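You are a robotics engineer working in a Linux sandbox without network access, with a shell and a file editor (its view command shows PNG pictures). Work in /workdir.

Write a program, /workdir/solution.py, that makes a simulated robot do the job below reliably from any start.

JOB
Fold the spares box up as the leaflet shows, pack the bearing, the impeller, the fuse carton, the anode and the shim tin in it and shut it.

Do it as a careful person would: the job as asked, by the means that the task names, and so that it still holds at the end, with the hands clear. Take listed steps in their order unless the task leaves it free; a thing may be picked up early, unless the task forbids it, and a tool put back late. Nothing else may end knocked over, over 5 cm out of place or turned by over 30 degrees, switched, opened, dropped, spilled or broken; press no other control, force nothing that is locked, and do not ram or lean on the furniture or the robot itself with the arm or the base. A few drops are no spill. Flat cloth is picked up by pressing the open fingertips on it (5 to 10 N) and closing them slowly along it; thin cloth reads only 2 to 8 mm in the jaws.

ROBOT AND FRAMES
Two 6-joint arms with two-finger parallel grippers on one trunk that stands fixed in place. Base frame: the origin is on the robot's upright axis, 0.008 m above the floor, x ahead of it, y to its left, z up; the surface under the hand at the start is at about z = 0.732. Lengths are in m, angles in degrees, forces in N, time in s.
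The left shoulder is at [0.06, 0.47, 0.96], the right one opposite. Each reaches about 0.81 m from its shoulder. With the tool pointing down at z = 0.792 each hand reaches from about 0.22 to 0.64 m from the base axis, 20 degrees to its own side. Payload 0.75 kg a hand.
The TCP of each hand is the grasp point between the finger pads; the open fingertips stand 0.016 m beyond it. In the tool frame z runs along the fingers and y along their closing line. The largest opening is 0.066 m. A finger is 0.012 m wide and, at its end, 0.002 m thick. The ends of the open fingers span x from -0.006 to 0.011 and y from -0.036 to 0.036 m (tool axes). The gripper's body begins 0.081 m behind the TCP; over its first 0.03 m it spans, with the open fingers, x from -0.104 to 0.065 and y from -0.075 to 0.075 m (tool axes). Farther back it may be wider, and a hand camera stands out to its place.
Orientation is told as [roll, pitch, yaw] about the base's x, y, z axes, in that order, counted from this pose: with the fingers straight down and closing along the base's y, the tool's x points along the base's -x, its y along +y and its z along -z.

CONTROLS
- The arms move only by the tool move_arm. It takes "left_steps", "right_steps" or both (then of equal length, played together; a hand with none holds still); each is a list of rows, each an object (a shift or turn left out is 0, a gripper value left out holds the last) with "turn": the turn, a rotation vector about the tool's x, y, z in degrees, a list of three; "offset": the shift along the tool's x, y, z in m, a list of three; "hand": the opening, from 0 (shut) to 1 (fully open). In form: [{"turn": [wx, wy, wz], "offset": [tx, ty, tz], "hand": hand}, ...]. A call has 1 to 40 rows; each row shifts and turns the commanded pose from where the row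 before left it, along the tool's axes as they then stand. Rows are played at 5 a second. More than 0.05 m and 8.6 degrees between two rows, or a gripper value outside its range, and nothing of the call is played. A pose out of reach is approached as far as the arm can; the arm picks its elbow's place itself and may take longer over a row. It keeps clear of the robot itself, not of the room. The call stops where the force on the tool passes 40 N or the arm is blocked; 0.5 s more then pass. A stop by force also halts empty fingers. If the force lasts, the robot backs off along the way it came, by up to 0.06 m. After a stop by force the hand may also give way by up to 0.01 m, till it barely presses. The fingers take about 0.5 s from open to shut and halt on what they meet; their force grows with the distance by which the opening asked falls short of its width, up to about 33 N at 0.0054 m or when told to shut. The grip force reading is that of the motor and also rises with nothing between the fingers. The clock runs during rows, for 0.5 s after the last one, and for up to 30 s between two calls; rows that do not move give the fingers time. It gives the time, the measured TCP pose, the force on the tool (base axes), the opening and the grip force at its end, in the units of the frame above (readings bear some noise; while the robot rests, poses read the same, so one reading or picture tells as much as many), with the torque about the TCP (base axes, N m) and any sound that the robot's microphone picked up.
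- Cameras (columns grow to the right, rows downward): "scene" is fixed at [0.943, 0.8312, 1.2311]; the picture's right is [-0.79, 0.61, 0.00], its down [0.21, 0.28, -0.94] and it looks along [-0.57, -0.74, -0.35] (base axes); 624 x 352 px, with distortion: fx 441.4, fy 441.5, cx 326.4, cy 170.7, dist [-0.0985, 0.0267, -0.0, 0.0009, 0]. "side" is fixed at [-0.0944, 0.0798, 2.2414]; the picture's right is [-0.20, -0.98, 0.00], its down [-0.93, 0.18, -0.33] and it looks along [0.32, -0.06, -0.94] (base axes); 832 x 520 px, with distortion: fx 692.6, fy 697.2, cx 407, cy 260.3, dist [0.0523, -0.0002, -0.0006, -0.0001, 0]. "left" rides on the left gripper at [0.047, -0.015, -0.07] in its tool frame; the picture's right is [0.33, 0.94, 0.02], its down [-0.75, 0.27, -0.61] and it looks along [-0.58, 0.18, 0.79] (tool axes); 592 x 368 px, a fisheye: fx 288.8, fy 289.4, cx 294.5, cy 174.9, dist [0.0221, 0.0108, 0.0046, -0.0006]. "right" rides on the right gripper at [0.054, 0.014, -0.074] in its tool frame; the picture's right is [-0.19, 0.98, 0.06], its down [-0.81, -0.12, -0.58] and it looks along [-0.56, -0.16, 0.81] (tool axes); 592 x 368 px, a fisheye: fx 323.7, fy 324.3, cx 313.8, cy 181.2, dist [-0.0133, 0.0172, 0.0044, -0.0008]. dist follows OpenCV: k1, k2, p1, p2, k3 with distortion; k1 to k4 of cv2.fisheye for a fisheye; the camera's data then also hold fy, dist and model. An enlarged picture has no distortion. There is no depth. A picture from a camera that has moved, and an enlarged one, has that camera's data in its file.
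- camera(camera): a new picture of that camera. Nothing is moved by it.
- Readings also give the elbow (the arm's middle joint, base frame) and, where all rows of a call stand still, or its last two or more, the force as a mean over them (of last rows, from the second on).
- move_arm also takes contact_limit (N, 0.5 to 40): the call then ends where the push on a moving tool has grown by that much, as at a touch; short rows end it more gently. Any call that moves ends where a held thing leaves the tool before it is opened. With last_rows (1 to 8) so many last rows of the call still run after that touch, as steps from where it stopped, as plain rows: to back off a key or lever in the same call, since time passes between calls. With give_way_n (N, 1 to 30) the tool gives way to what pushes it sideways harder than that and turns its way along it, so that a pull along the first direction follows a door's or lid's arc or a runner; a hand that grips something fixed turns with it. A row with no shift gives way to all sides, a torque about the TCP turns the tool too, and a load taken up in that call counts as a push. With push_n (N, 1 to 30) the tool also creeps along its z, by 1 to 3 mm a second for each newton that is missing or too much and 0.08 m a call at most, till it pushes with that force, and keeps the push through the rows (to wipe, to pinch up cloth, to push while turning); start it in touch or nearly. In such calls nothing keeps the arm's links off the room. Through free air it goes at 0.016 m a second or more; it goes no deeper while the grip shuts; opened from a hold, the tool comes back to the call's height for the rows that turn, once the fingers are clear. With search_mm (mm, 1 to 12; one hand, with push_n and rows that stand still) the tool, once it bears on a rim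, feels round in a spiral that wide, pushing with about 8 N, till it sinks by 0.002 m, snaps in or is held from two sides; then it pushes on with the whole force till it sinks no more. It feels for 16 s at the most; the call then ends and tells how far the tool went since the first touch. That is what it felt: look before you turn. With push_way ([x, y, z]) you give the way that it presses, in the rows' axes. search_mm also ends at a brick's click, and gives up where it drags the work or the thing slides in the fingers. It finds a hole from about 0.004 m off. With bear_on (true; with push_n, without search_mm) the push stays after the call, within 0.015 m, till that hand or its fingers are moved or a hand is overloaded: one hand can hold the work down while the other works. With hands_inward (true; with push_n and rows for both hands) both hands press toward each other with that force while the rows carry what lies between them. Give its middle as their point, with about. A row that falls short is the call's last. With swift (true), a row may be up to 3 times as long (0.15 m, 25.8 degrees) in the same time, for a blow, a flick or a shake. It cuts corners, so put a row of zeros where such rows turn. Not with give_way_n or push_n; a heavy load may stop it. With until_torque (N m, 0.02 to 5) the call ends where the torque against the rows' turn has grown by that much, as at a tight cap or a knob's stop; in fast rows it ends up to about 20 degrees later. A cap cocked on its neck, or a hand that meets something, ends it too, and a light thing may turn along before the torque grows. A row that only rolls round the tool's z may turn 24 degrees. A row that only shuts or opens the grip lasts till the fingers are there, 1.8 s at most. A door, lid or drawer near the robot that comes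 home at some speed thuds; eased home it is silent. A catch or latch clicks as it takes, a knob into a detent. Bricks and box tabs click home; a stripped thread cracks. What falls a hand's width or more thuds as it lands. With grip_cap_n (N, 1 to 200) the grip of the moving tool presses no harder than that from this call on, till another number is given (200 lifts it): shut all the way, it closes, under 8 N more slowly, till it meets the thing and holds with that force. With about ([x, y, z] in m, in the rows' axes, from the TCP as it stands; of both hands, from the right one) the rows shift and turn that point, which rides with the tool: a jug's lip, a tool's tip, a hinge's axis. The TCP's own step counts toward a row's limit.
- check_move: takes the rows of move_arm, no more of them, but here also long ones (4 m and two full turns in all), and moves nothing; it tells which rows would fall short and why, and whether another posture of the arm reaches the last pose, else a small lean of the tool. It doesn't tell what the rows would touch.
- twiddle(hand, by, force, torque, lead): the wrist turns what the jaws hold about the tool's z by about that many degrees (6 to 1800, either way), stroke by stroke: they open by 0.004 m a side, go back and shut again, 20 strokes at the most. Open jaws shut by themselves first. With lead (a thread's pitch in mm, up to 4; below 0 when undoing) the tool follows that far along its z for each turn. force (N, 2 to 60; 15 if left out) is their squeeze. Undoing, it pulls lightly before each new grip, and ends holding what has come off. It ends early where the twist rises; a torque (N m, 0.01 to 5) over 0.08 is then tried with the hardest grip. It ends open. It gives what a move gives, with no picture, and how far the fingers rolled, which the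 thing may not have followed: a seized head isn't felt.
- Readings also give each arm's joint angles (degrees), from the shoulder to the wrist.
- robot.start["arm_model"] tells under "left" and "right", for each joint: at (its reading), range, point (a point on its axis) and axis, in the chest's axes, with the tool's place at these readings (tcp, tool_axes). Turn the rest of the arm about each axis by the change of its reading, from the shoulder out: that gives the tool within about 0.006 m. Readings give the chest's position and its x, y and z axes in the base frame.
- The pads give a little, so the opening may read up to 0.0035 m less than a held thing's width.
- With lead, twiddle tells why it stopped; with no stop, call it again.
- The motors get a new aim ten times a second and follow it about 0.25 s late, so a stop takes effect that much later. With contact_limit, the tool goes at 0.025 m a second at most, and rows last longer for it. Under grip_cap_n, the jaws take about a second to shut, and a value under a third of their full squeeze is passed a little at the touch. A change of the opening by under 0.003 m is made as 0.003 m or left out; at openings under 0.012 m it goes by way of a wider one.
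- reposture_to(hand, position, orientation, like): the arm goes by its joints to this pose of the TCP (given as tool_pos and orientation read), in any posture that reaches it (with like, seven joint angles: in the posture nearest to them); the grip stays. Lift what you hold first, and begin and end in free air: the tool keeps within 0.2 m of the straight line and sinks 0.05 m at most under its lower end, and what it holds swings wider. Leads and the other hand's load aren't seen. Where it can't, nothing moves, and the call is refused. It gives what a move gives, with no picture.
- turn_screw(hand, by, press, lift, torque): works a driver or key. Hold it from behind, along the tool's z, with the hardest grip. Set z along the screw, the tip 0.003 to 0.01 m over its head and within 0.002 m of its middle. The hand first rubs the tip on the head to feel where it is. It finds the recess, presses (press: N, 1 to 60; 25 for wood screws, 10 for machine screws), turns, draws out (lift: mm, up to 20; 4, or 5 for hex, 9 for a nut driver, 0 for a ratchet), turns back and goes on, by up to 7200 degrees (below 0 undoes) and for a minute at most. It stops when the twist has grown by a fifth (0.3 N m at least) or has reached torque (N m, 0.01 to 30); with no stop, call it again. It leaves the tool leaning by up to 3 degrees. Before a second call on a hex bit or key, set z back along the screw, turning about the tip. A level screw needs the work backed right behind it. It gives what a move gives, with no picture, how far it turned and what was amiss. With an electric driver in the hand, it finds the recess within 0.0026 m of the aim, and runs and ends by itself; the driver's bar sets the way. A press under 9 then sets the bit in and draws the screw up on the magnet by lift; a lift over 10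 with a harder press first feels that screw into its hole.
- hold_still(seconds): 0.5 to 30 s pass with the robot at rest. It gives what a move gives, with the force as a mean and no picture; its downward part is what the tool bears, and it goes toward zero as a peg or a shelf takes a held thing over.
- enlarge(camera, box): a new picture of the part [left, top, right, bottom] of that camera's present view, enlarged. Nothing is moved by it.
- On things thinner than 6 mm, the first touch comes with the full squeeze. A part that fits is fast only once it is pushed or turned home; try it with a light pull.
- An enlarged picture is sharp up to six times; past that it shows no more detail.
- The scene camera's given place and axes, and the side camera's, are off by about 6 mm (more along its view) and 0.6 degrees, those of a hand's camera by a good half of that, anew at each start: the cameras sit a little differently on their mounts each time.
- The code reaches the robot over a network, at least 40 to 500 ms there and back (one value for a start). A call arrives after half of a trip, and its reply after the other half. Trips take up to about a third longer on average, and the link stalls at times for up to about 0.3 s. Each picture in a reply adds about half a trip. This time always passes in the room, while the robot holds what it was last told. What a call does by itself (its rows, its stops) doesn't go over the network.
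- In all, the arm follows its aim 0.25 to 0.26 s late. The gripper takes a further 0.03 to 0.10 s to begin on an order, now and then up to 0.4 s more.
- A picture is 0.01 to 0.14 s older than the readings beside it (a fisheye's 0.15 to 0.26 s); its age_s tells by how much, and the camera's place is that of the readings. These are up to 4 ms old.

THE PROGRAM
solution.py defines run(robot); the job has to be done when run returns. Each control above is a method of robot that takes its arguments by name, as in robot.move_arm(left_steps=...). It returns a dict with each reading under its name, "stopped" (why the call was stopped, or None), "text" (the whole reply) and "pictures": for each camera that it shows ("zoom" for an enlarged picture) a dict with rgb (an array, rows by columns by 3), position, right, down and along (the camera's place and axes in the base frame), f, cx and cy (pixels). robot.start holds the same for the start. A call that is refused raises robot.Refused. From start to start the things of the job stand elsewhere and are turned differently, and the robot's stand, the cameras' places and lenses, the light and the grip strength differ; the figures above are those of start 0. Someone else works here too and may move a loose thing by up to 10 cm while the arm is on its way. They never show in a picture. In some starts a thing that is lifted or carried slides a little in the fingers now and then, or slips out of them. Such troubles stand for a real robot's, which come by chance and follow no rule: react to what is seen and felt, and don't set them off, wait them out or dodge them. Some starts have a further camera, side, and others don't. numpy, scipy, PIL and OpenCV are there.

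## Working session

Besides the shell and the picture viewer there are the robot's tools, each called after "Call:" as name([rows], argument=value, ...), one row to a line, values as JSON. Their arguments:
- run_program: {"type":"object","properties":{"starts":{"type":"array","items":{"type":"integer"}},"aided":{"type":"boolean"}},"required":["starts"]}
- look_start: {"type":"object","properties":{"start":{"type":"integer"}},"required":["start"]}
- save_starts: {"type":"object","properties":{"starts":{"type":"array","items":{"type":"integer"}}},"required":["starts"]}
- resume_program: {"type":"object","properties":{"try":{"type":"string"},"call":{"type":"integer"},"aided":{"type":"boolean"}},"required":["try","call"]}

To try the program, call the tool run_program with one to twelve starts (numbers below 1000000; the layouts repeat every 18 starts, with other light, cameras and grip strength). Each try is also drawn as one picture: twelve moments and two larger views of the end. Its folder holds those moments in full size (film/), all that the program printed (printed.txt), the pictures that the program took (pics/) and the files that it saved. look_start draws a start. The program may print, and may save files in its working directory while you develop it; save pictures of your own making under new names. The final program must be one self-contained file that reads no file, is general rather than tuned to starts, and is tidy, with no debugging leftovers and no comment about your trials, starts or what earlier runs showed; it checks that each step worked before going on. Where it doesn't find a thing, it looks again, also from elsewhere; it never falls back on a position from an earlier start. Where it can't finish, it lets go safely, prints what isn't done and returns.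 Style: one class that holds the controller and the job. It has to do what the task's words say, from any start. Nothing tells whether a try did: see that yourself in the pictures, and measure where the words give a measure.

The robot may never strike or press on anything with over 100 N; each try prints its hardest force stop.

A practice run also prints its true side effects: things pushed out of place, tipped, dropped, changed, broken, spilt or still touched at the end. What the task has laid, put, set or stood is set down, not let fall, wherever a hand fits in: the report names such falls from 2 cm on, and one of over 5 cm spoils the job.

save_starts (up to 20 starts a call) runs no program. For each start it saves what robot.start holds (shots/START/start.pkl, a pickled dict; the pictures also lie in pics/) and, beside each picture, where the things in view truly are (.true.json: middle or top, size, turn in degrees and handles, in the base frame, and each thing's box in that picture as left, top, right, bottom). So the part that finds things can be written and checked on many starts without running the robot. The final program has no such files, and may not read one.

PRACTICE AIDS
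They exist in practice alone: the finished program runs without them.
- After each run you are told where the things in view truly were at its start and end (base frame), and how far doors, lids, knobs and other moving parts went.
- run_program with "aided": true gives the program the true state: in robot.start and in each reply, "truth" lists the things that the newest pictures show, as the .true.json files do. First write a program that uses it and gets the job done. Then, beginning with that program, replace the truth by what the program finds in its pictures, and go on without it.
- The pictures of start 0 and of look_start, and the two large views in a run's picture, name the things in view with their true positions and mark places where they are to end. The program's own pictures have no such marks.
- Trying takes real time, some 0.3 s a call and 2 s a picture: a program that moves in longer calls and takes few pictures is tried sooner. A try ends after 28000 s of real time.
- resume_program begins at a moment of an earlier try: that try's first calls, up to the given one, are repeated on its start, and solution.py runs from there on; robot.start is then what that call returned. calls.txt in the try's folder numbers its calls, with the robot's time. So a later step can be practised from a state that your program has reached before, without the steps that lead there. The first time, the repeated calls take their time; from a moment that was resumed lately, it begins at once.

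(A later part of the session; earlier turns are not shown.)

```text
truly, at the start (base frame, m): spares box middle [0.376, -0.005, 0.741], turned 34.0 degrees; bearing middle [0.573, -0.204, 0.75], turned -115.0 degrees; spares box inside top [0.375, -0.004, 0.743], turned 34.0 degrees; impeller middle [0.519, -0.247, 0.75], turned 106.0 degrees; fuse carton middle [0.298, 0.371, 0.75], turned 139.0 degrees; anode middle [0.687, -0.178, 0.749], turned 86.0 degrees; shim tin middle [0.43, 0.346, 0.75], turned 0.0 degrees; spares box left front ear middle [0.337, -0.162, 0.741], turned to -0.0 degrees (shut 90.0, open 0.0); spares box lid middle [0.259, 0.166, 0.741], turned to 0.0 degrees (shut 90.0, open 0.0); spares box left side middle [0.276, -0.073, 0.741], turned to 0.0 degrees (shut 90.0, open 0.0); spares box right lid wing middle [0.349, 0.231, 0.741], turned to 0.0 degrees (shut 90.0, open 0.0); spares box back wall middle [0.316, 0.083, 0.741], turned to -0.0 degrees (shut 90.0, open 0.0); spares box right back ear middle [0.416, 0.15, 0.741], turned to 0.0 degrees (shut 90.0, open 0.0); spares box front wall middle [0.436, -0.093, 0.741], turned to -0.0 degrees (shut 90.0, open 0.0); spares box wall top middle [0.452, -0.116, 0.741], turned to -0.0 degrees (shut 90.0, open 0.0); spares box inner wall middle [0.467, -0.139, 0.741], turned to -0.0 degrees (shut 90.0, open 0.0)
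truly, at the end (base frame, m): spares box middle [0.374, -0.048, 0.741], turned 4.0 degrees; bearing middle [0.329, -0.085, 0.753], turned 77.0 degrees; spares box inside top [0.374, -0.046, 0.743], turned 4.0 degrees; impeller middle [0.328, -0.022, 0.753], turned 49.0 degrees; fuse carton middle [0.418, -0.006, 0.753], turned -71.0 degrees; anode middle [0.377, -0.051, 0.752], turned 92.0 degrees; shim tin middle [0.421, -0.075, 0.753], turned 60.0 degrees; spares box wall top middle [0.379, -0.126, 0.79], turned to 88.8 degrees (shut 90.0, open 0.0); spares box left front ear middle [0.313, -0.131, 0.765], turned to 89.6 degrees (shut 90.0, open 0.0); spares box front wall middle [0.38, -0.13, 0.766], turned to 89.4 degrees (shut 90.0, open 0.0); spares box inner wall middle [0.379, -0.123, 0.766], turned to 90.4 degrees (shut 90.0, open 0.0); spares box lid flap middle [0.379, -0.118, 0.77], turned to 87.0 degrees (shut 90.0, open 0.0); spares box right front ear middle [0.447, -0.121, 0.766], turned to 89.6 degrees (shut 90.0, open 0.0); spares box left lid wing middle [0.285, -0.051, 0.771], turned to 100.7 degrees (shut 90.0, open 0.0); spares box left side middle [0.278, -0.055, 0.766], turned to 91.3 degrees (shut 90.0, open 0.0); spares box lid middle [0.373, -0.041, 0.79], turned to 92.6 degrees (shut 90.0, open 0.0)
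truly, parts that move: spares box left front ear turns from 90 (shut) to 0 (open) degrees: -0 at the start, -30.7 to 172 on the way, 89.6 at the end; spares box lid turns from 90 (shut) to 0 (open) degrees: 0 at the start, -2.7 to 92.6 on the way, 92.6 at the end; spares box left side turns from 90 (shut) to 0 (open) degrees: 0 at the start, 0 to 147.7 on the way, 91.3 at the end; spares box right lid wing turns from 90 (shut) to 0 (open) degrees: 0 at the start, -0.3 to 172 on the way, 92.7 at the end; spares box back wall turns from 90 (shut) to 0 (open) degrees: -0 at the start, -0 to 90.9 on the way, 87.5 at the end; spares box right back ear turns from 90 (shut) to 0 (open) degrees: 0 at the start, -12.2 to 172 on the way, 89.5 at the end; spares box front wall turns from 90 (shut) to 0 (open) degrees: -0 at the start, -2.3 to 91.4 on the way, 89.4 at the end; spares box wall top turns from 90 (shut) to 0 (open) degrees: -0 at the start, -0 to 97.3 on the way, 88.8 at the end
The box is packed and shut.

start 360: the program ran to its end; ended at 1831 s after 632 calls; force stops 0; side effects: none; picture: runs/123_start360/film.png
truly, at the start (base frame, m): spares box middle [0.324, -0.24, 0.732], turned 0.0 degrees; bearing middle [0.648, 0.09, 0.741], turned 98.0 degrees; spares box inside top [0.324, -0.239, 0.734], turned 0.0 degrees; impeller middle [0.565, -0.542, 0.741], turned -150.0 degrees; fuse carton middle [0.34, -0.56, 0.741], turned -85.0 degrees; anode middle [0.478, -0.434, 0.74], turned 122.0 degrees; shim tin middle [0.453, 0.301, 0.741], turned -106.0 degrees; spares box lid middle [0.322, -0.033, 0.732], turned to 0.0 degrees (shut 90.0, open 0.0); spares box wall top middle [0.325, -0.375, 0.732], turned to -0.0 degrees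 (shut 90.0, open 0.0); spares box inner wall middle [0.325, -0.402, 0.732], turned to -0.0 degrees (shut 90.0, open 0.0); spares box left lid wing middle [0.212, -0.031, 0.732], turned to 0.0 degrees (shut 90.0, open 0.0); spares box front wall middle [0.325, -0.347, 0.732], turned to -0.0 degrees (shut 90.0, open 0.0); spares box lid flap middle [0.322, 0.063, 0.732], turned to 0.0 degrees (shut 90.0, open 0.0); spares box back wall middle [0.323, -0.134, 0.732], turned to -0.0 degrees (shut 90.0, open 0.0); spares box left front ear middle [0.204, -0.349, 0.732], turned to -0.0 degrees (shut 90.0, open 0.0); spares box left back ear middle [0.202, -0.136, 0.732], turned to 0.0 degrees (shut 90.0, open 0.0)
truly, at the end (base frame, m): spares box middle [0.385, -0.038, 0.732], turned 2.0 degrees; bearing middle [0.343, -0.01, 0.744], turned 163.0 degrees; spares box inside top [0.385, -0.036, 0.734], turned 2.0 degrees; impeller middle [0.341, -0.07, 0.744], turned -164.0 degrees; fuse carton middle [0.434, -0.064, 0.744], turned -30.0 degrees; anode middle [0.432, -0.001, 0.743], turned 77.0 degrees; shim tin middle [0.383, -0.037, 0.744], turned -73.0 degrees; spares box wall top middle [0.388, -0.116, 0.781], turned to 89.0 degrees (shut 90.0, open 0.0); spares box left front ear middle [0.32, -0.118, 0.757], turned to 89.6 degrees (shut 90.0, open 0.0); spares box front wall middle [0.388, -0.119, 0.757], turned to 89.4 degrees (shut 90.0, open 0.0); spares box inner wall middle [0.388, -0.112, 0.757], turned to 90.2 degrees (shut 90.0, open 0.0); spares box lid flap middle [0.387, -0.108, 0.762], turned to 87.3 degrees (shut 90.0, open 0.0); leaflet middle [0.603, -0.191, 0.863], turned -97.0 degrees; spares box right front ear middle [0.455, -0.114, 0.757],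 turned to 89.6 degrees (shut 90.0, open 0.0); spares box left lid wing middle [0.296, -0.037, 0.763], turned to 100.8 degrees (shut 90.0, open 0.0); spares box lid middle [0.385, -0.03, 0.782], turned to 92.3 degrees (shut 90.0, open 0.0)
truly, parts that move: spares box lid turns from 90 (shut) to 0 (open) degrees: 0 at the start, -1.8 to 92.3 on the way, 92.3 at the end; spares box wall top turns from 90 (shut) to 0 (open) degrees: -0 at the start, -0 to 97.9 on the way, 89 at the end; spares box inner wall turns from 90 (shut) to 0 (open) degrees: -0 at the start, -1.3 to 109.8 on the way, 90.2 at the end; spares box left lid wing turns from 90 (shut) to 0 (open) degrees: 0 at the start, -0.5 to 172 on the way, 100.8 at the end; spares box front wall turns from 90 (shut) to 0 (open) degrees: -0 at the start, -0.2 to 91.5 on the way, 89.4 at the end; spares box lid flap turns from 90 (shut) to 0 (open) degrees: 0 at the start, -28.4 to 107.5 on the way, 87.3 at the end; spares box back wall turns from 90 (shut) to 0 (open) degrees: -0 at the start, -0.1 to 90.9 on the way, 87.4 at the end; spares box left front ear turns from 90 (shut) to 0 (open) degrees: -0 at the start, -4.8 to 172 on the way, 89.6 at the end
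The box is packed and shut.

start 361: the program ran to its end; ended at 1784 s after 663 calls; force stops 0; side effects: none; picture: runs/123_start361/film.png
truly, at the start (base frame, m): spares box middle [0.324, -0.109, 0.734], turned 26.0 degrees; bearing middle [0.451, -0.319, 0.743], turned -23.0 degrees; spares box inside top [0.323, -0.107, 0.736], turned 26.0 degrees; impeller middle [0.601, -0.327, 0.743], turned 121.0 degrees; fuse carton middle [0.415, 0.225, 0.743], turned -125.0 degrees; anode middle [0.569, 0.244, 0.742], turned 123.0 degrees; shim tin middle [0.487, -0.412, 0.743], turned -52.0 degrees; spares box right lid wing middle [0.333, 0.129, 0.734], turned to 0.0 degrees (shut 90.0, open 0.0); spares box right back ear middle [0.387, 0.039, 0.734], turned to 0.0 degrees (shut 90.0, open 0.0); spares box lid middle [0.234, 0.078, 0.734], turned to -0.0 degrees (shut 90.0, open 0.0); spares box back wall middle [0.278, -0.013, 0.734], turned to -0.0 degrees (shut 90.0, open 0.0); spares box right side middle [0.433, -0.056, 0.734], turned to 0.0 degrees (shut 90.0, open 0.0); spares box lid flap middle [0.192, 0.165, 0.734], turned to 0.0 degrees (shut 90.0, open 0.0); spares box wall top middle [0.382, -0.23, 0.734], turned to -0.0 degrees (shut 90.0, open 0.0); spares box inner wall middle [0.394, -0.254, 0.734], turned to -0.0 degrees (shut 90.0, open 0.0); spares box front wall middle [0.37, -0.205, 0.734], turned to -0.0 degrees (shut 90.0, open 0.0)
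truly, at the end (base frame, m): spares box middle [0.355, -0.112, 0.734], turned 1.0 degrees; bearing middle [0.307, -0.143, 0.746], turned 53.0 degrees; spares box inside top [0.355, -0.111, 0.736], turned 1.0 degrees; impeller middle [0.309, -0.082, 0.746], turned -133.0 degrees; fuse carton middle [0.405, -0.086, 0.746], turned -75.0 degrees; anode middle [0.356, -0.116, 0.745], turned 91.0 degrees; shim tin middle [0.41, -0.144, 0.746], turned -45.0 degrees; spares box wall top middle [0.355, -0.191, 0.783], turned to 89.2 degrees (shut 90.0, open 0.0); spares box left front ear middle [0.288, -0.191, 0.759], turned to 89.6 degrees (shut 90.0, open 0.0); spares box front wall middle [0.355, -0.194, 0.759], turned to 89.4 degrees (shut 90.0, open 0.0); spares box inner wall middle [0.355, -0.187, 0.759], turned to 89.9 degrees (shut 90.0, open 0.0); spares box lid flap middle [0.355, -0.183, 0.761], turned to 86.4 degrees (shut 90.0, open 0.0); spares box right front ear middle [0.423, -0.19, 0.759], turned to 89.6 degrees (shut 90.0, open 0.0); spares box lid middle [0.354, -0.105, 0.782], turned to 93.3 degrees (shut 90.0, open 0.0); spares box left lid wing middle [0.263, -0.109, 0.763], turned to 91.9 degrees (shut 90.0, open 0.0); spares box left side middle [0.258, -0.113, 0.759], turned to 90.1 degrees (shut 90.0, open 0.0)
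truly, parts that move: spares box right lid wing turns from 90 (shut) to 0 (open) degrees: 0 at the start, 0 to 172 on the way, 92.4 at the end; spares box right back ear turns from 90 (shut) to 0 (open) degrees: 0 at the start, -9.2 to 172 on the way, 89.5 at the end; spares box lid turns from 90 (shut) to 0 (open) degrees: -0 at the start, -1.8 to 93.3 on the way, 93.3 at the end; spares box back wall turns from 90 (shut) to 0 (open) degrees: -0 at the start, -0.3 to 90.7 on the way, 87.5 at the end; spares box right side turns from 90 (shut) to 0 (open) degrees: 0 at the start, 0 to 139.1 on the way, 89.3 at the end; spares box lid flap turns from 90 (shut) to 0 (open) degrees: 0 at the start, -41.2 to 116.8 on the way, 86.4 at the end; spares box wall top turns from 90 (shut) to 0 (open) degrees: -0 at the start, -0 to 98.1 on the way, 89.2 at the end; spares box inner wall turns from 90 (shut) to 0 (open) degrees: -0 at the start, -1.2 to 110.2 on the way, 89.9 at the end
The box is packed and shut.

start 362: the program ran to its end; ended at 1924 s after 610 calls; force stops 0; side effects: none; picture: runs/123_start362/film.png
truly, at the start (base frame, m): spares box middle [0.464, -0.074, 0.748], turned 30.0 degrees; bearing middle [0.558, 0.352, 0.757], turned 147.0 degrees; spares box inside top [0.463, -0.072, 0.75], turned 30.0 degrees; impeller middle [0.29, 0.448, 0.757], turned 40.0 degrees; fuse carton middle [0.607, -0.324, 0.757], turned -31.0 degrees; anode middle [0.777, -0.229, 0.756], turned -60.0 degrees; shim tin middle [0.742, -0.372, 0.757], turned 136.0 degrees; spares box lid middle [0.361, 0.106, 0.748], turned to 0.0 degrees (shut 90.0, open 0.0); spares box lid flap middle [0.313, 0.19, 0.748], turned to 0.0 degrees (shut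 90.0, open 0.0); spares box left lid wing middle [0.263, 0.054, 0.748], turned to 0.0 degrees (shut 90.0, open 0.0); spares box back wall middle [0.411, 0.018, 0.748], turned to -0.0 degrees (shut 90.0, open 0.0); spares box right lid wing middle [0.456, 0.164, 0.748], turned to 0.0 degrees (shut 90.0, open 0.0); spares box left back ear middle [0.306, -0.042, 0.748], turned to 0.0 degrees (shut 90.0, open 0.0); spares box right back ear middle [0.517, 0.078, 0.748], turned to 0.0 degrees (shut 90.0, open 0.0); spares box left side middle [0.358, -0.134, 0.748], turned to 0.0 degrees (shut 90.0, open 0.0); spares box right side middle [0.569, -0.014, 0.748], turned to 0.0 degrees (shut 90.0, open 0.0)
truly, at the end (base frame, m): spares box middle [0.443, -0.057, 0.748], turned 25.0 degrees; bearing middle [0.382, -0.052, 0.76], turned 76.0 degrees; spares box inside top [0.442, -0.056, 0.75], turned 25.0 degrees; impeller middle [0.443, -0.06, 0.76], turned -125.0 degrees; fuse carton middle [0.408, -0.111, 0.76], turned 115.0 degrees; anode middle [0.502, -0.066, 0.759], turned 116.0 degrees; shim tin middle [0.474, -0.002, 0.76], turned -125.0 degrees; spares box left front ear middle [0.414, -0.157, 0.773], turned to 89.6 degrees (shut 90.0, open 0.0); spares box wall top middle [0.476, -0.128, 0.797], turned to 88.8 degrees (shut 90.0, open 0.0); spares box left side middle [0.355, -0.098, 0.773], turned to 89.2 degrees (shut 90.0, open 0.0); spares box left lid wing middle [0.359, -0.092, 0.778], turned to 94.5 degrees (shut 90.0, open 0.0); spares box front wall middle [0.477, -0.131, 0.773], turned to 89.4 degrees (shut 90.0, open 0.0); spares box lid flap middle [0.472, -0.121, 0.777], turned to 87.0 degrees (shut 90.0, open 0.0); spares box inner wall middle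 [0.474, -0.125, 0.773], turned to 90.4 degrees (shut 90.0, open 0.0); spares box lid middle [0.44, -0.051, 0.797], turned to 92.6 degrees (shut 90.0, open 0.0)
truly, parts that move: spares box lid turns from 90 (shut) to 0 (open) degrees: 0 at the start, -3.1 to 92.6 on the way, 92.6 at the end; spares box lid flap turns from 90 (shut) to 0 (open) degrees: 0 at the start, -19.1 to 103.8 on the way, 87 at the end; spares box left lid wing turns from 90 (shut) to 0 (open) degrees: 0 at the start, 0 to 172 on the way, 94.5 at the end; spares box back wall turns from 90 (shut) to 0 (open) degrees: -0 at the start, -1 to 91 on the way, 87.4 at the end; spares box right lid wing turns from 90 (shut) to 0 (open) degrees: 0 at the start, 0 to 172 on the way, 94.3 at the end; spares box left back ear turns from 90 (shut) to 0 (open) degrees: 0 at the start, -24.9 to 172 on the way, 89.4 at the end; spares box right back ear turns from 90 (shut) to 0 (open) degrees: 0 at the start, -12.7 to 172 on the way, 89.4 at the end; spares box left side turns from 90 (shut) to 0 (open) degrees: 0 at the start, 0 to 145.3 on the way, 89.2 at the end
The box is packed and shut.

start 363: the program ran to its end; ended at 1930 s after 701 calls; force stops 0; side effects: none; picture: runs/123_start363/film.png
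truly, at the start (base frame, m): spares box middle [0.415, 0.01, 0.733], turned 35.0 degrees; bearing middle [0.433, 0.35, 0.742], turned 124.0 degrees; spares box inside top [0.414, 0.011, 0.734], turned 35.0 degrees; impeller middle [0.564, -0.253, 0.742], turned -74.0 degrees; fuse carton middle [0.646, -0.128, 0.741], turned 37.0 degrees; anode middle [0.257, 0.433, 0.741], turned -125.0 degrees; shim tin middle [0.657, -0.245, 0.742], turned -173.0 degrees; spares box lid middle [0.294, 0.178, 0.733], turned to 0.0 degrees (shut 90.0, open 0.0); spares box back wall middle [0.353, 0.096, 0.733], turned to -0.0 degrees (shut 90.0, open 0.0); spares box right lid wing middle [0.383, 0.245, 0.733], turned to 0.0 degrees (shut 90.0, open 0.0); spares box left lid wing middle [0.202, 0.116, 0.733], turned to 0.0 degrees (shut 90.0, open 0.0); spares box right back ear middle [0.452, 0.166, 0.733], turned to 0.0 degrees (shut 90.0, open 0.0); spares box left back ear middle [0.255, 0.025, 0.733], turned to 0.0 degrees (shut 90.0, open 0.0); spares box lid flap middle [0.238, 0.257, 0.733], turned to 0.0 degrees (shut 90.0, open 0.0); spares box right side middle [0.513, 0.08, 0.733], turned to 0.0 degrees (shut 90.0, open 0.0); spares box left side middle [0.316, -0.061, 0.733], turned to 0.0 degrees (shut 90.0, open 0.0)
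truly, at the end (base frame, m): spares box middle [0.426, -0.068, 0.733], turned 6.0 degrees; bearing middle [0.374, -0.038, 0.745], turned 65.0 degrees; spares box inside top [0.426, -0.067, 0.734], turned 6.0 degrees; impeller middle [0.373, -0.107, 0.745], turned -39.0 degrees; fuse carton middle [0.48, -0.084, 0.744], turned 81.0 degrees; anode middle [0.471, -0.023, 0.744], turned -84.0 degrees; shim tin middle [0.421, -0.065, 0.745], turned 146.0 degrees; spares box left front ear middle [0.367, -0.153, 0.758], turned to 89.6 degrees (shut 90.0, open 0.0); spares box wall top middle [0.434, -0.147, 0.782], turned to 89.7 degrees (shut 90.0, open 0.0); spares box front wall middle [0.434, -0.15, 0.758], turned to 89.4 degrees (shut 90.0, open 0.0); spares box inner wall middle [0.433, -0.143, 0.758], turned to 89.5 degrees (shut 90.0, open 0.0); spares box lid flap middle [0.433, -0.138, 0.761], turned to 86.9 degrees (shut 90.0, open 0.0); spares box left side middle [0.329, -0.078, 0.758], turned to 89.3 degrees (shut 90.0, open 0.0); spares box left lid wing middle [0.335, -0.074, 0.763], turned to 92.1 degrees (shut 90.0, open 0.0); spares box right front ear middle [0.5, -0.139, 0.757], turned to 89.6 degrees (shut 90.0, open 0.0); spares box lid middle [0.425, -0.061, 0.782], turned to 92.8 degrees (shut 90.0, open 0.0)
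truly, parts that move: spares box lid turns from 90 (shut) to 0 (open) degrees: 0 at the start, -2.7 to 92.8 on the way, 92.8 at the end; spares box back wall turns from 90 (shut) to 0 (open) degrees: -0 at the start, -0 to 90.9 on the way, 87.4 at the end; spares box right lid wing turns from 90 (shut) to 0 (open) degrees: 0 at the start, -0.1 to 172 on the way, 93.1 at the end; spares box left lid wing turns from 90 (shut) to 0 (open) degrees: 0 at the start, 0 to 172 on the way, 92.1 at the end; spares box right back ear turns from 90 (shut) to 0 (open) degrees: 0 at the start, -13.2 to 172 on the way, 89.5 at the end; spares box left back ear turns from 90 (shut) to 0 (open) degrees: 0 at the start, -25.1 to 172 on the way, 89.4 at the end; spares box lid flap turns from 90 (shut) to 0 (open) degrees: 0 at the start, -41.7 to 105.2 on the way, 86.9 at the end; spares box right side turns from 90 (shut) to 0 (open) degrees: 0 at the start, 0 to 140.9 on the way, 90.7 at the end
The box is packed and shut.

start 364: the program ran to its end; ended at 1809 s after 606 calls; force stops 0; side effects: none; picture: runs/123_start364/film.png
truly, at the start (base frame, m): spares box middle [0.326, -0.085, 0.748], turned 2.0 degrees; bearing middle [0.323, -0.407, 0.757], turned 136.0 degrees; spares box inside top [0.325, -0.083, 0.75], turned 2.0 degrees; impeller middle [0.4, -0.387, 0.757], turned 66.0 degrees; fuse carton middle [0.491, -0.452, 0.757], turned -120.0 degrees; anode middle [0.455, 0.272, 0.756], turned -22.0 degrees; shim tin middle [0.552, 0.154, 0.757], turned -145.0 degrees; spares box inner wall middle [0.333, -0.246, 0.748], turned to -0.0 degrees (shut 90.0, open 0.0); spares box back wall middle [0.321, 0.022, 0.748], turned to -0.0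 degrees (shut 90.0, open 0.0); spares box left back ear middle [0.2, 0.016, 0.748], turned to 0.0 degrees (shut 90.0, open 0.0); spares box wall top middle [0.331, -0.219, 0.748], turned to -0.0 degrees (shut 90.0, open 0.0); spares box lid middle [0.317, 0.122, 0.748], turned to 0.0 degrees (shut 90.0, open 0.0); spares box left side middle [0.204, -0.09, 0.748], turned to 0.0 degrees (shut 90.0, open 0.0); spares box left lid wing middle [0.206, 0.121, 0.748], turned to 0.0 degrees (shut 90.0, open 0.0); spares box front wall middle [0.33, -0.191, 0.748], turned to -0.0 degrees (shut 90.0, open 0.0); spares box right front ear middle [0.451, -0.187, 0.748], turned to -0.0 degrees (shut 90.0, open 0.0)
truly, at the end (base frame, m): spares box middle [0.349, -0.004, 0.748], turned -3.0 degrees; bearing middle [0.298, -0.034, 0.76], turned -169.0 degrees; spares box inside top [0.35, -0.002, 0.75], turned -3.0 degrees; impeller middle [0.393, -0.041, 0.76], turned 146.0 degrees; fuse carton middle [0.312, 0.034, 0.76], turned 57.0 degrees; anode middle [0.348, -0.005, 0.759], turned -94.0 degrees; shim tin middle [0.397, 0.028, 0.76], turned -138.0 degrees; spares box wall top middle [0.345, -0.082, 0.797], turned to 89.6 degrees (shut 90.0, open 0.0); spares box front wall middle [0.345, -0.086, 0.773], turned to 89.4 degrees (shut 90.0, open 0.0); spares box left front ear middle [0.277, -0.078, 0.773], turned to 89.6 degrees (shut 90.0, open 0.0); spares box inner wall middle [0.345, -0.078, 0.773], turned to 89.6 degrees (shut 90.0, open 0.0); spares box left back ear middle [0.285, 0.079, 0.773], turned to 89.5 degrees (shut 90.0, open 0.0); spares box lid flap middle [0.345, -0.074, 0.775], turned to 86.6 degrees (shut 90.0, open 0.0); spares box back wall middle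 [0.354, 0.079, 0.773], turned to 87.5 degrees (shut 90.0, open 0.0); spares box right front ear middle [0.412, -0.086, 0.773], turned to 89.6 degrees (shut 90.0, open 0.0); leaflet middle [0.585, -0.143, 0.879], turned -93.0 degrees
truly, parts that move: spares box inner wall turns from 90 (shut) to 0 (open) degrees: -0 at the start, -0.9 to 111.4 on the way, 89.6 at the end; spares box back wall turns from 90 (shut) to 0 (open) degrees: -0 at the start, -0 to 90.9 on the way, 87.5 at the end; spares box left back ear turns from 90 (shut) to 0 (open) degrees: 0 at the start, -27.9 to 172 on the way, 89.5 at the end; spares box wall top turns from 90 (shut) to 0 (open) degrees: -0 at the start, -0 to 96.8 on the way, 89.6 at the end; spares box lid turns from 90 (shut) to 0 (open) degrees: 0 at the start, -1.7 to 93.1 on the way, 93.1 at the end; spares box left side turns from 90 (shut) to 0 (open) degrees: 0 at the start, 0 to 146.9 on the way, 89.3 at the end; spares box left lid wing turns from 90 (shut) to 0 (open) degrees: 0 at the start, 0 to 172 on the way, 95.3 at the end; spares box front wall turns from 90 (shut) to 0 (open) degrees: -0 at the start, -0.1 to 91.4 on the way, 89.4 at the end
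The box is packed and shut.

start 365: the program ran to its end; ended at 1830 s after 625 calls; force stops 0; side effects: none; picture: runs/123_start365/film.png
truly, at the start (base frame, m): spares box middle [0.363, -0.234, 0.733], turned 7.0 degrees; bearing middle [0.649, -0.389, 0.742], turned 46.0 degrees; spares box inside top [0.363, -0.232, 0.734], turned 7.0 degrees; impeller middle [0.48, 0.186, 0.742], turned -111.0 degrees; fuse carton middle [0.401, 0.303, 0.741], turned 103.0 degrees; anode middle [0.519, -0.41, 0.741], turned -55.0 degrees; shim tin middle [0.447, -0.488, 0.741], turned 22.0 degrees; spares box inner wall middle [0.383, -0.394, 0.733], turned to -0.0 degrees (shut 90.0, open 0.0); spares box wall top middle [0.38, -0.367, 0.733], turned to -0.0 degrees (shut 90.0, open 0.0); spares box front wall middle [0.376, -0.339, 0.733], turned to -0.0 degrees (shut 90.0, open 0.0); spares box left front ear middle [0.256, -0.355, 0.733], turned to -0.0 degrees (shut 90.0, open 0.0); spares box right front ear middle [0.497, -0.325, 0.733], turned to -0.0 degrees (shut 90.0, open 0.0); spares box lid flap middle [0.326, 0.068, 0.733], turned to 0.0 degrees (shut 90.0, open 0.0); spares box lid middle [0.338, -0.028, 0.733], turned to 0.0 degrees (shut 90.0, open 0.0); spares box left lid wing middle [0.227, -0.039, 0.733], turned to 0.0 degrees (shut 90.0, open 0.0); spares box left side middle [0.243, -0.249, 0.733], turned to 0.0 degrees (shut 90.0, open 0.0)
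truly, at the end (base frame, m): spares box middle [0.358, -0.1, 0.733], turned -10.0 degrees; bearing middle [0.303, -0.119, 0.745], turned -145.0 degrees; spares box inside top [0.358, -0.099, 0.734], turned -10.0 degrees; impeller middle [0.318, -0.057, 0.745], turned -144.0 degrees; fuse carton middle [0.412, -0.084, 0.744], turned -85.0 degrees; anode middle [0.4, -0.144, 0.744], turned -160.0 degrees; shim tin middle [0.356, -0.1, 0.744], turned -20.0 degrees; spares box wall top middle [0.344, -0.178, 0.782], turned to 89.9 degrees (shut 90.0, open 0.0); spares box front wall middle [0.343, -0.181, 0.757], turned to 89.4 degrees (shut 90.0, open 0.0); spares box inner wall middle [0.344, -0.174, 0.758], turned to 89.3 degrees (shut 90.0, open 0.0); spares box lid flap middle [0.345, -0.17, 0.762], turned to 87.0 degrees (shut 90.0, open 0.0); spares box left front ear middle [0.277, -0.166, 0.758], turned to 89.6 degrees (shut 90.0, open 0.0); spares box right front ear middle [0.41, -0.19, 0.757], turned to 89.6 degrees (shut 90.0, open 0.0); spares box lid middle [0.359, -0.093, 0.782], turned to 92.6 degrees (shut 90.0, open 0.0); spares box right lid wing middle [0.447, -0.113, 0.763], turned to 94.2 degrees (shut 90.0, open 0.0); spares box left lid wing middle [0.269, -0.08, 0.763], turned to 92.7 degrees (shut 90.0, open 0.0)
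truly, parts that move: spares box inner wall turns from 90 (shut) to 0 (open) degrees: -0 at the start, -1.1 to 110.7 on the way, 89.3 at the end; spares box wall top turns from 90 (shut) to 0 (open) degrees: -0 at the start, -0 to 97.4 on the way, 89.9 at the end; spares box front wall turns from 90 (shut) to 0 (open) degrees: -0 at the start, -0.1 to 91.4 on the way, 89.4 at the end; spares box left front ear turns from 90 (shut) to 0 (open) degrees: -0 at the start, -42.7 to 172 on the way, 89.6 at the end; spares box right front ear turns from 90 (shut) to 0 (open) degrees: -0 at the start, -16.2 to 172 on the way, 89.6 at the end; spares box lid flap turns from 90 (shut) to 0 (open) degrees: 0 at the start, -41.2 to 113.4 on the way, 87 at the end; spares box lid turns from 90 (shut) to 0 (open) degrees: 0 at the start, -1.8 to 92.6 on the way, 92.6 at the end; spares box left lid wing turns from 90 (shut) to 0 (open) degrees: 0 at the start, 0 to 172 on the way, 92.7 at the end
The box is packed and shut.

start 366: the program ran to its end; ended at 1644 s after 566 calls; force stops 0; side effects: none; picture: runs/123_start366/film.png
truly, at the start (base frame, m): spares box middle [0.365, -0.108, 0.747], turned 14.0 degrees; bearing middle [0.356, -0.343, 0.756], turned -179.0 degrees; spares box inside top [0.364, -0.106, 0.749], turned 14.0 degrees; impeller middle [0.464, 0.384, 0.756], turned -5.0 degrees; fuse carton middle [0.506, -0.291, 0.756], turned 50.0 degrees; anode middle [0.505, -0.368, 0.755], turned -78.0 degrees; shim tin middle [0.583, 0.241, 0.756], turned 171.0 degrees; spares box wall top middle [0.397, -0.238, 0.747], turned to -0.0 degrees (shut 90.0, open 0.0); spares box inner wall middle [0.403, -0.265, 0.747], turned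 to -0.0 degrees (shut 90.0, open 0.0); spares box front wall middle [0.39, -0.211, 0.747], turned to -0.0 degrees (shut 90.0, open 0.0); spares box lid middle [0.315, 0.093, 0.747], turned to 0.0 degrees (shut 90.0, open 0.0); spares box right lid wing middle [0.422, 0.123, 0.747], turned to 0.0 degrees (shut 90.0, open 0.0); spares box lid flap middle [0.292, 0.187, 0.747], turned to 0.0 degrees (shut 90.0, open 0.0); spares box back wall middle [0.339, -0.005, 0.747], turned to -0.0 degrees (shut 90.0, open 0.0); spares box right front ear middle [0.508, -0.183, 0.747], turned to -0.0 degrees (shut 90.0, open 0.0); spares box left front ear middle [0.273, -0.241, 0.747], turned to -0.0 degrees (shut 90.0, open 0.0)
truly, at the end (base frame, m): spares box middle [0.378, -0.073, 0.747], turned 1.0 degrees; bearing middle [0.328, -0.106, 0.759], turned -103.0 degrees; spares box inside top [0.378, -0.071, 0.749], turned 1.0 degrees; impeller middle [0.325, -0.038, 0.759], turned -73.0 degrees; fuse carton middle [0.425, -0.092, 0.759], turned 61.0 degrees; anode middle [0.376, -0.07, 0.758], turned 152.0 degrees; shim tin middle [0.427, -0.025, 0.759], turned 119.0 degrees; spares box wall top middle [0.38, -0.151, 0.796], turned to 87.6 degrees (shut 90.0, open 0.0); spares box left front ear middle [0.313, -0.152, 0.772], turned to 89.6 degrees (shut 90.0, open 0.0); spares box front wall middle [0.38, -0.155, 0.772], turned to 89.4 degrees (shut 90.0, open 0.0); spares box inner wall middle [0.38, -0.147, 0.772], turned to 91.5 degrees (shut 90.0, open 0.0); spares box lid flap middle [0.38, -0.143, 0.774], turned to 86.4 degrees (shut 90.0, open 0.0); spares box right front ear middle [0.448, -0.15, 0.772], turned to 89.6 degrees (shut 90.0, open 0.0); spares box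 lid middle [0.378, -0.066, 0.795], turned to 93.3 degrees (shut 90.0, open 0.0); spares box left side middle [0.282, -0.075, 0.772], turned to 89.4 degrees (shut 90.0, open 0.0); spares box left lid wing middle [0.287, -0.07, 0.776], turned to 92.4 degrees (shut 90.0, open 0.0)
truly, parts that move: spares box wall top turns from 90 (shut) to 0 (open) degrees: -0 at the start, -0 to 98 on the way, 87.6 at the end; spares box inner wall turns from 90 (shut) to 0 (open) degrees: -0 at the start, -0.7 to 110.8 on the way, 91.5 at the end; spares box front wall turns from 90 (shut) to 0 (open) degrees: -0 at the start, -0.1 to 91.4 on the way, 89.4 at the end; spares box lid turns from 90 (shut) to 0 (open) degrees: 0 at the start, -3.5 to 93.3 on the way, 93.3 at the end; spares box right lid wing turns from 90 (shut) to 0 (open) degrees: 0 at the start, 0 to 172 on the way, 94.3 at the end; spares box lid flap turns from 90 (shut) to 0 (open) degrees: 0 at the start, -19.6 to 112 on the way, 86.4 at the end; spares box back wall turns from 90 (shut) to 0 (open) degrees: -0 at the start, -0 to 90.9 on the way, 87.5 at the end; spares box right front ear turns from 90 (shut) to 0 (open) degrees: -0 at the start, -4.9 to 172 on the way, 89.6 at the end
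The box is packed and shut.

start 367: the program ran to its end; ended at 1807 s after 596 calls; force stops 1, the hardest at 40 N; side effects: none; picture: runs/123_start367/film.png
truly, at the start (base frame, m): spares box middle [0.342, -0.163, 0.747], turned 1.0 degrees; bearing middle [0.292, 0.259, 0.756], turned -64.0 degrees; spares box inside top [0.342, -0.161, 0.749], turned 1.0 degrees; impeller middle [0.545, 0.281, 0.756], turned -51.0 degrees; fuse carton middle [0.301, -0.493, 0.756], turned -4.0 degrees; anode middle [0.406, -0.549, 0.755], turned -177.0 degrees; shim tin middle [0.391, -0.405, 0.756], turned 110.0 degrees; spares box lid middle [0.337, 0.044, 0.747], turned to 0.0 degrees (shut 90.0, open 0.0); spares box back wall middle [0.339, -0.057, 0.747], turned to -0.0 degrees (shut 90.0, open 0.0); spares box right lid wing middle [0.448, 0.05, 0.747], turned to 0.0 degrees (shut 90.0, open 0.0); spares box lid flap middle [0.334, 0.141, 0.747], turned to 0.0 degrees (shut 90.0, open 0.0); spares box right back ear middle [0.46, -0.054, 0.747], turned to 0.0 degrees (shut 90.0, open 0.0); spares box left lid wing middle [0.226, 0.045, 0.747], turned to 0.0 degrees (shut 90.0, open 0.0); spares box left back ear middle [0.218, -0.06, 0.747], turned to 0.0 degrees (shut 90.0, open 0.0); spares box right side middle [0.463, -0.16, 0.747], turned to 0.0 degrees (shut 90.0, open 0.0); spares box inner wall middle [0.346, -0.324, 0.747], turned to -0.0 degrees (shut 90.0, open 0.0)
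truly, at the end (base frame, m): spares box middle [0.35, -0.095, 0.747], turned -4.0 degrees; bearing middle [0.299, -0.057, 0.759], turned -82.0 degrees; spares box inside top [0.35, -0.093, 0.749], turned -4.0 degrees; impeller middle [0.353, -0.1, 0.759], turned -154.0 degrees; fuse carton middle [0.301, -0.123, 0.759], turned 115.0 degrees; anode middle [0.399, -0.132, 0.758], turned 86.0 degrees; shim tin middle [0.401, -0.066, 0.759], turned 42.0 degrees; spares box wall top middle [0.344, -0.173, 0.796], turned to 88.5 degrees (shut 90.0, open 0.0); spares box front wall middle [0.344, -0.176, 0.772], turned to 89.4 degrees (shut 90.0, open 0.0); spares box left front ear middle [0.277, -0.168, 0.772], turned to 89.6 degrees (shut 90.0, open 0.0); spares box inner wall middle [0.345, -0.169, 0.772], turned to 90.7 degrees (shut 90.0, open 0.0); spares box lid flap middle [0.345, -0.165, 0.775], turned to 86.9 degrees (shut 90.0, open 0.0); spares box right front ear middle [0.412, -0.178, 0.772], turned to 89.6 degrees (shut 90.0, open 0.0); spares box lid middle [0.35, -0.088, 0.796], turned to 92.8 degrees (shut 90.0, open 0.0); spares box left lid wing middle [0.26, -0.084, 0.777], turned to 93.8 degrees (shut 90.0, open 0.0); spares box left side middle [0.253, -0.088, 0.772], turned to 89.3 degrees (shut 90.0, open 0.0)
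truly, parts that move: spares box lid turns from 90 (shut) to 0 (open) degrees: 0 at the start, -1.8 to 92.8 on the way, 92.8 at the end; spares box back wall turns from 90 (shut) to 0 (open) degrees: -0 at the start, -0 to 90.9 on the way, 87.5 at the end; spares box right lid wing turns from 90 (shut) to 0 (open) degrees: 0 at the start, 0 to 172 on the way, 95 at the end; spares box lid flap turns from 90 (shut) to 0 (open) degrees: 0 at the start, -29.7 to 107.2 on the way, 86.9 at the end; spares box right back ear turns from 90 (shut) to 0 (open) degrees: 0 at the start, -11.3 to 172 on the way, 89.5 at the end; spares box left lid wing turns from 90 (shut) to 0 (open) degrees: 0 at the start, -0.4 to 172 on the way, 93.8 at the end; spares box left back ear turns from 90 (shut) to 0 (open) degrees: 0 at the start, -7.2 to 172 on the way, 89.5 at the end; spares box right side turns from 90 (shut) to 0 (open) degrees: 0 at the start, 0 to 140 on the way, 89.3 at the end
A try to pack the fuse carton failed: stopped in row 1 (right hand): the force on the tool passed its limit at 40 N (the readings are from after the stop); the commanded pose is now the measured one
The box is packed and shut.
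```

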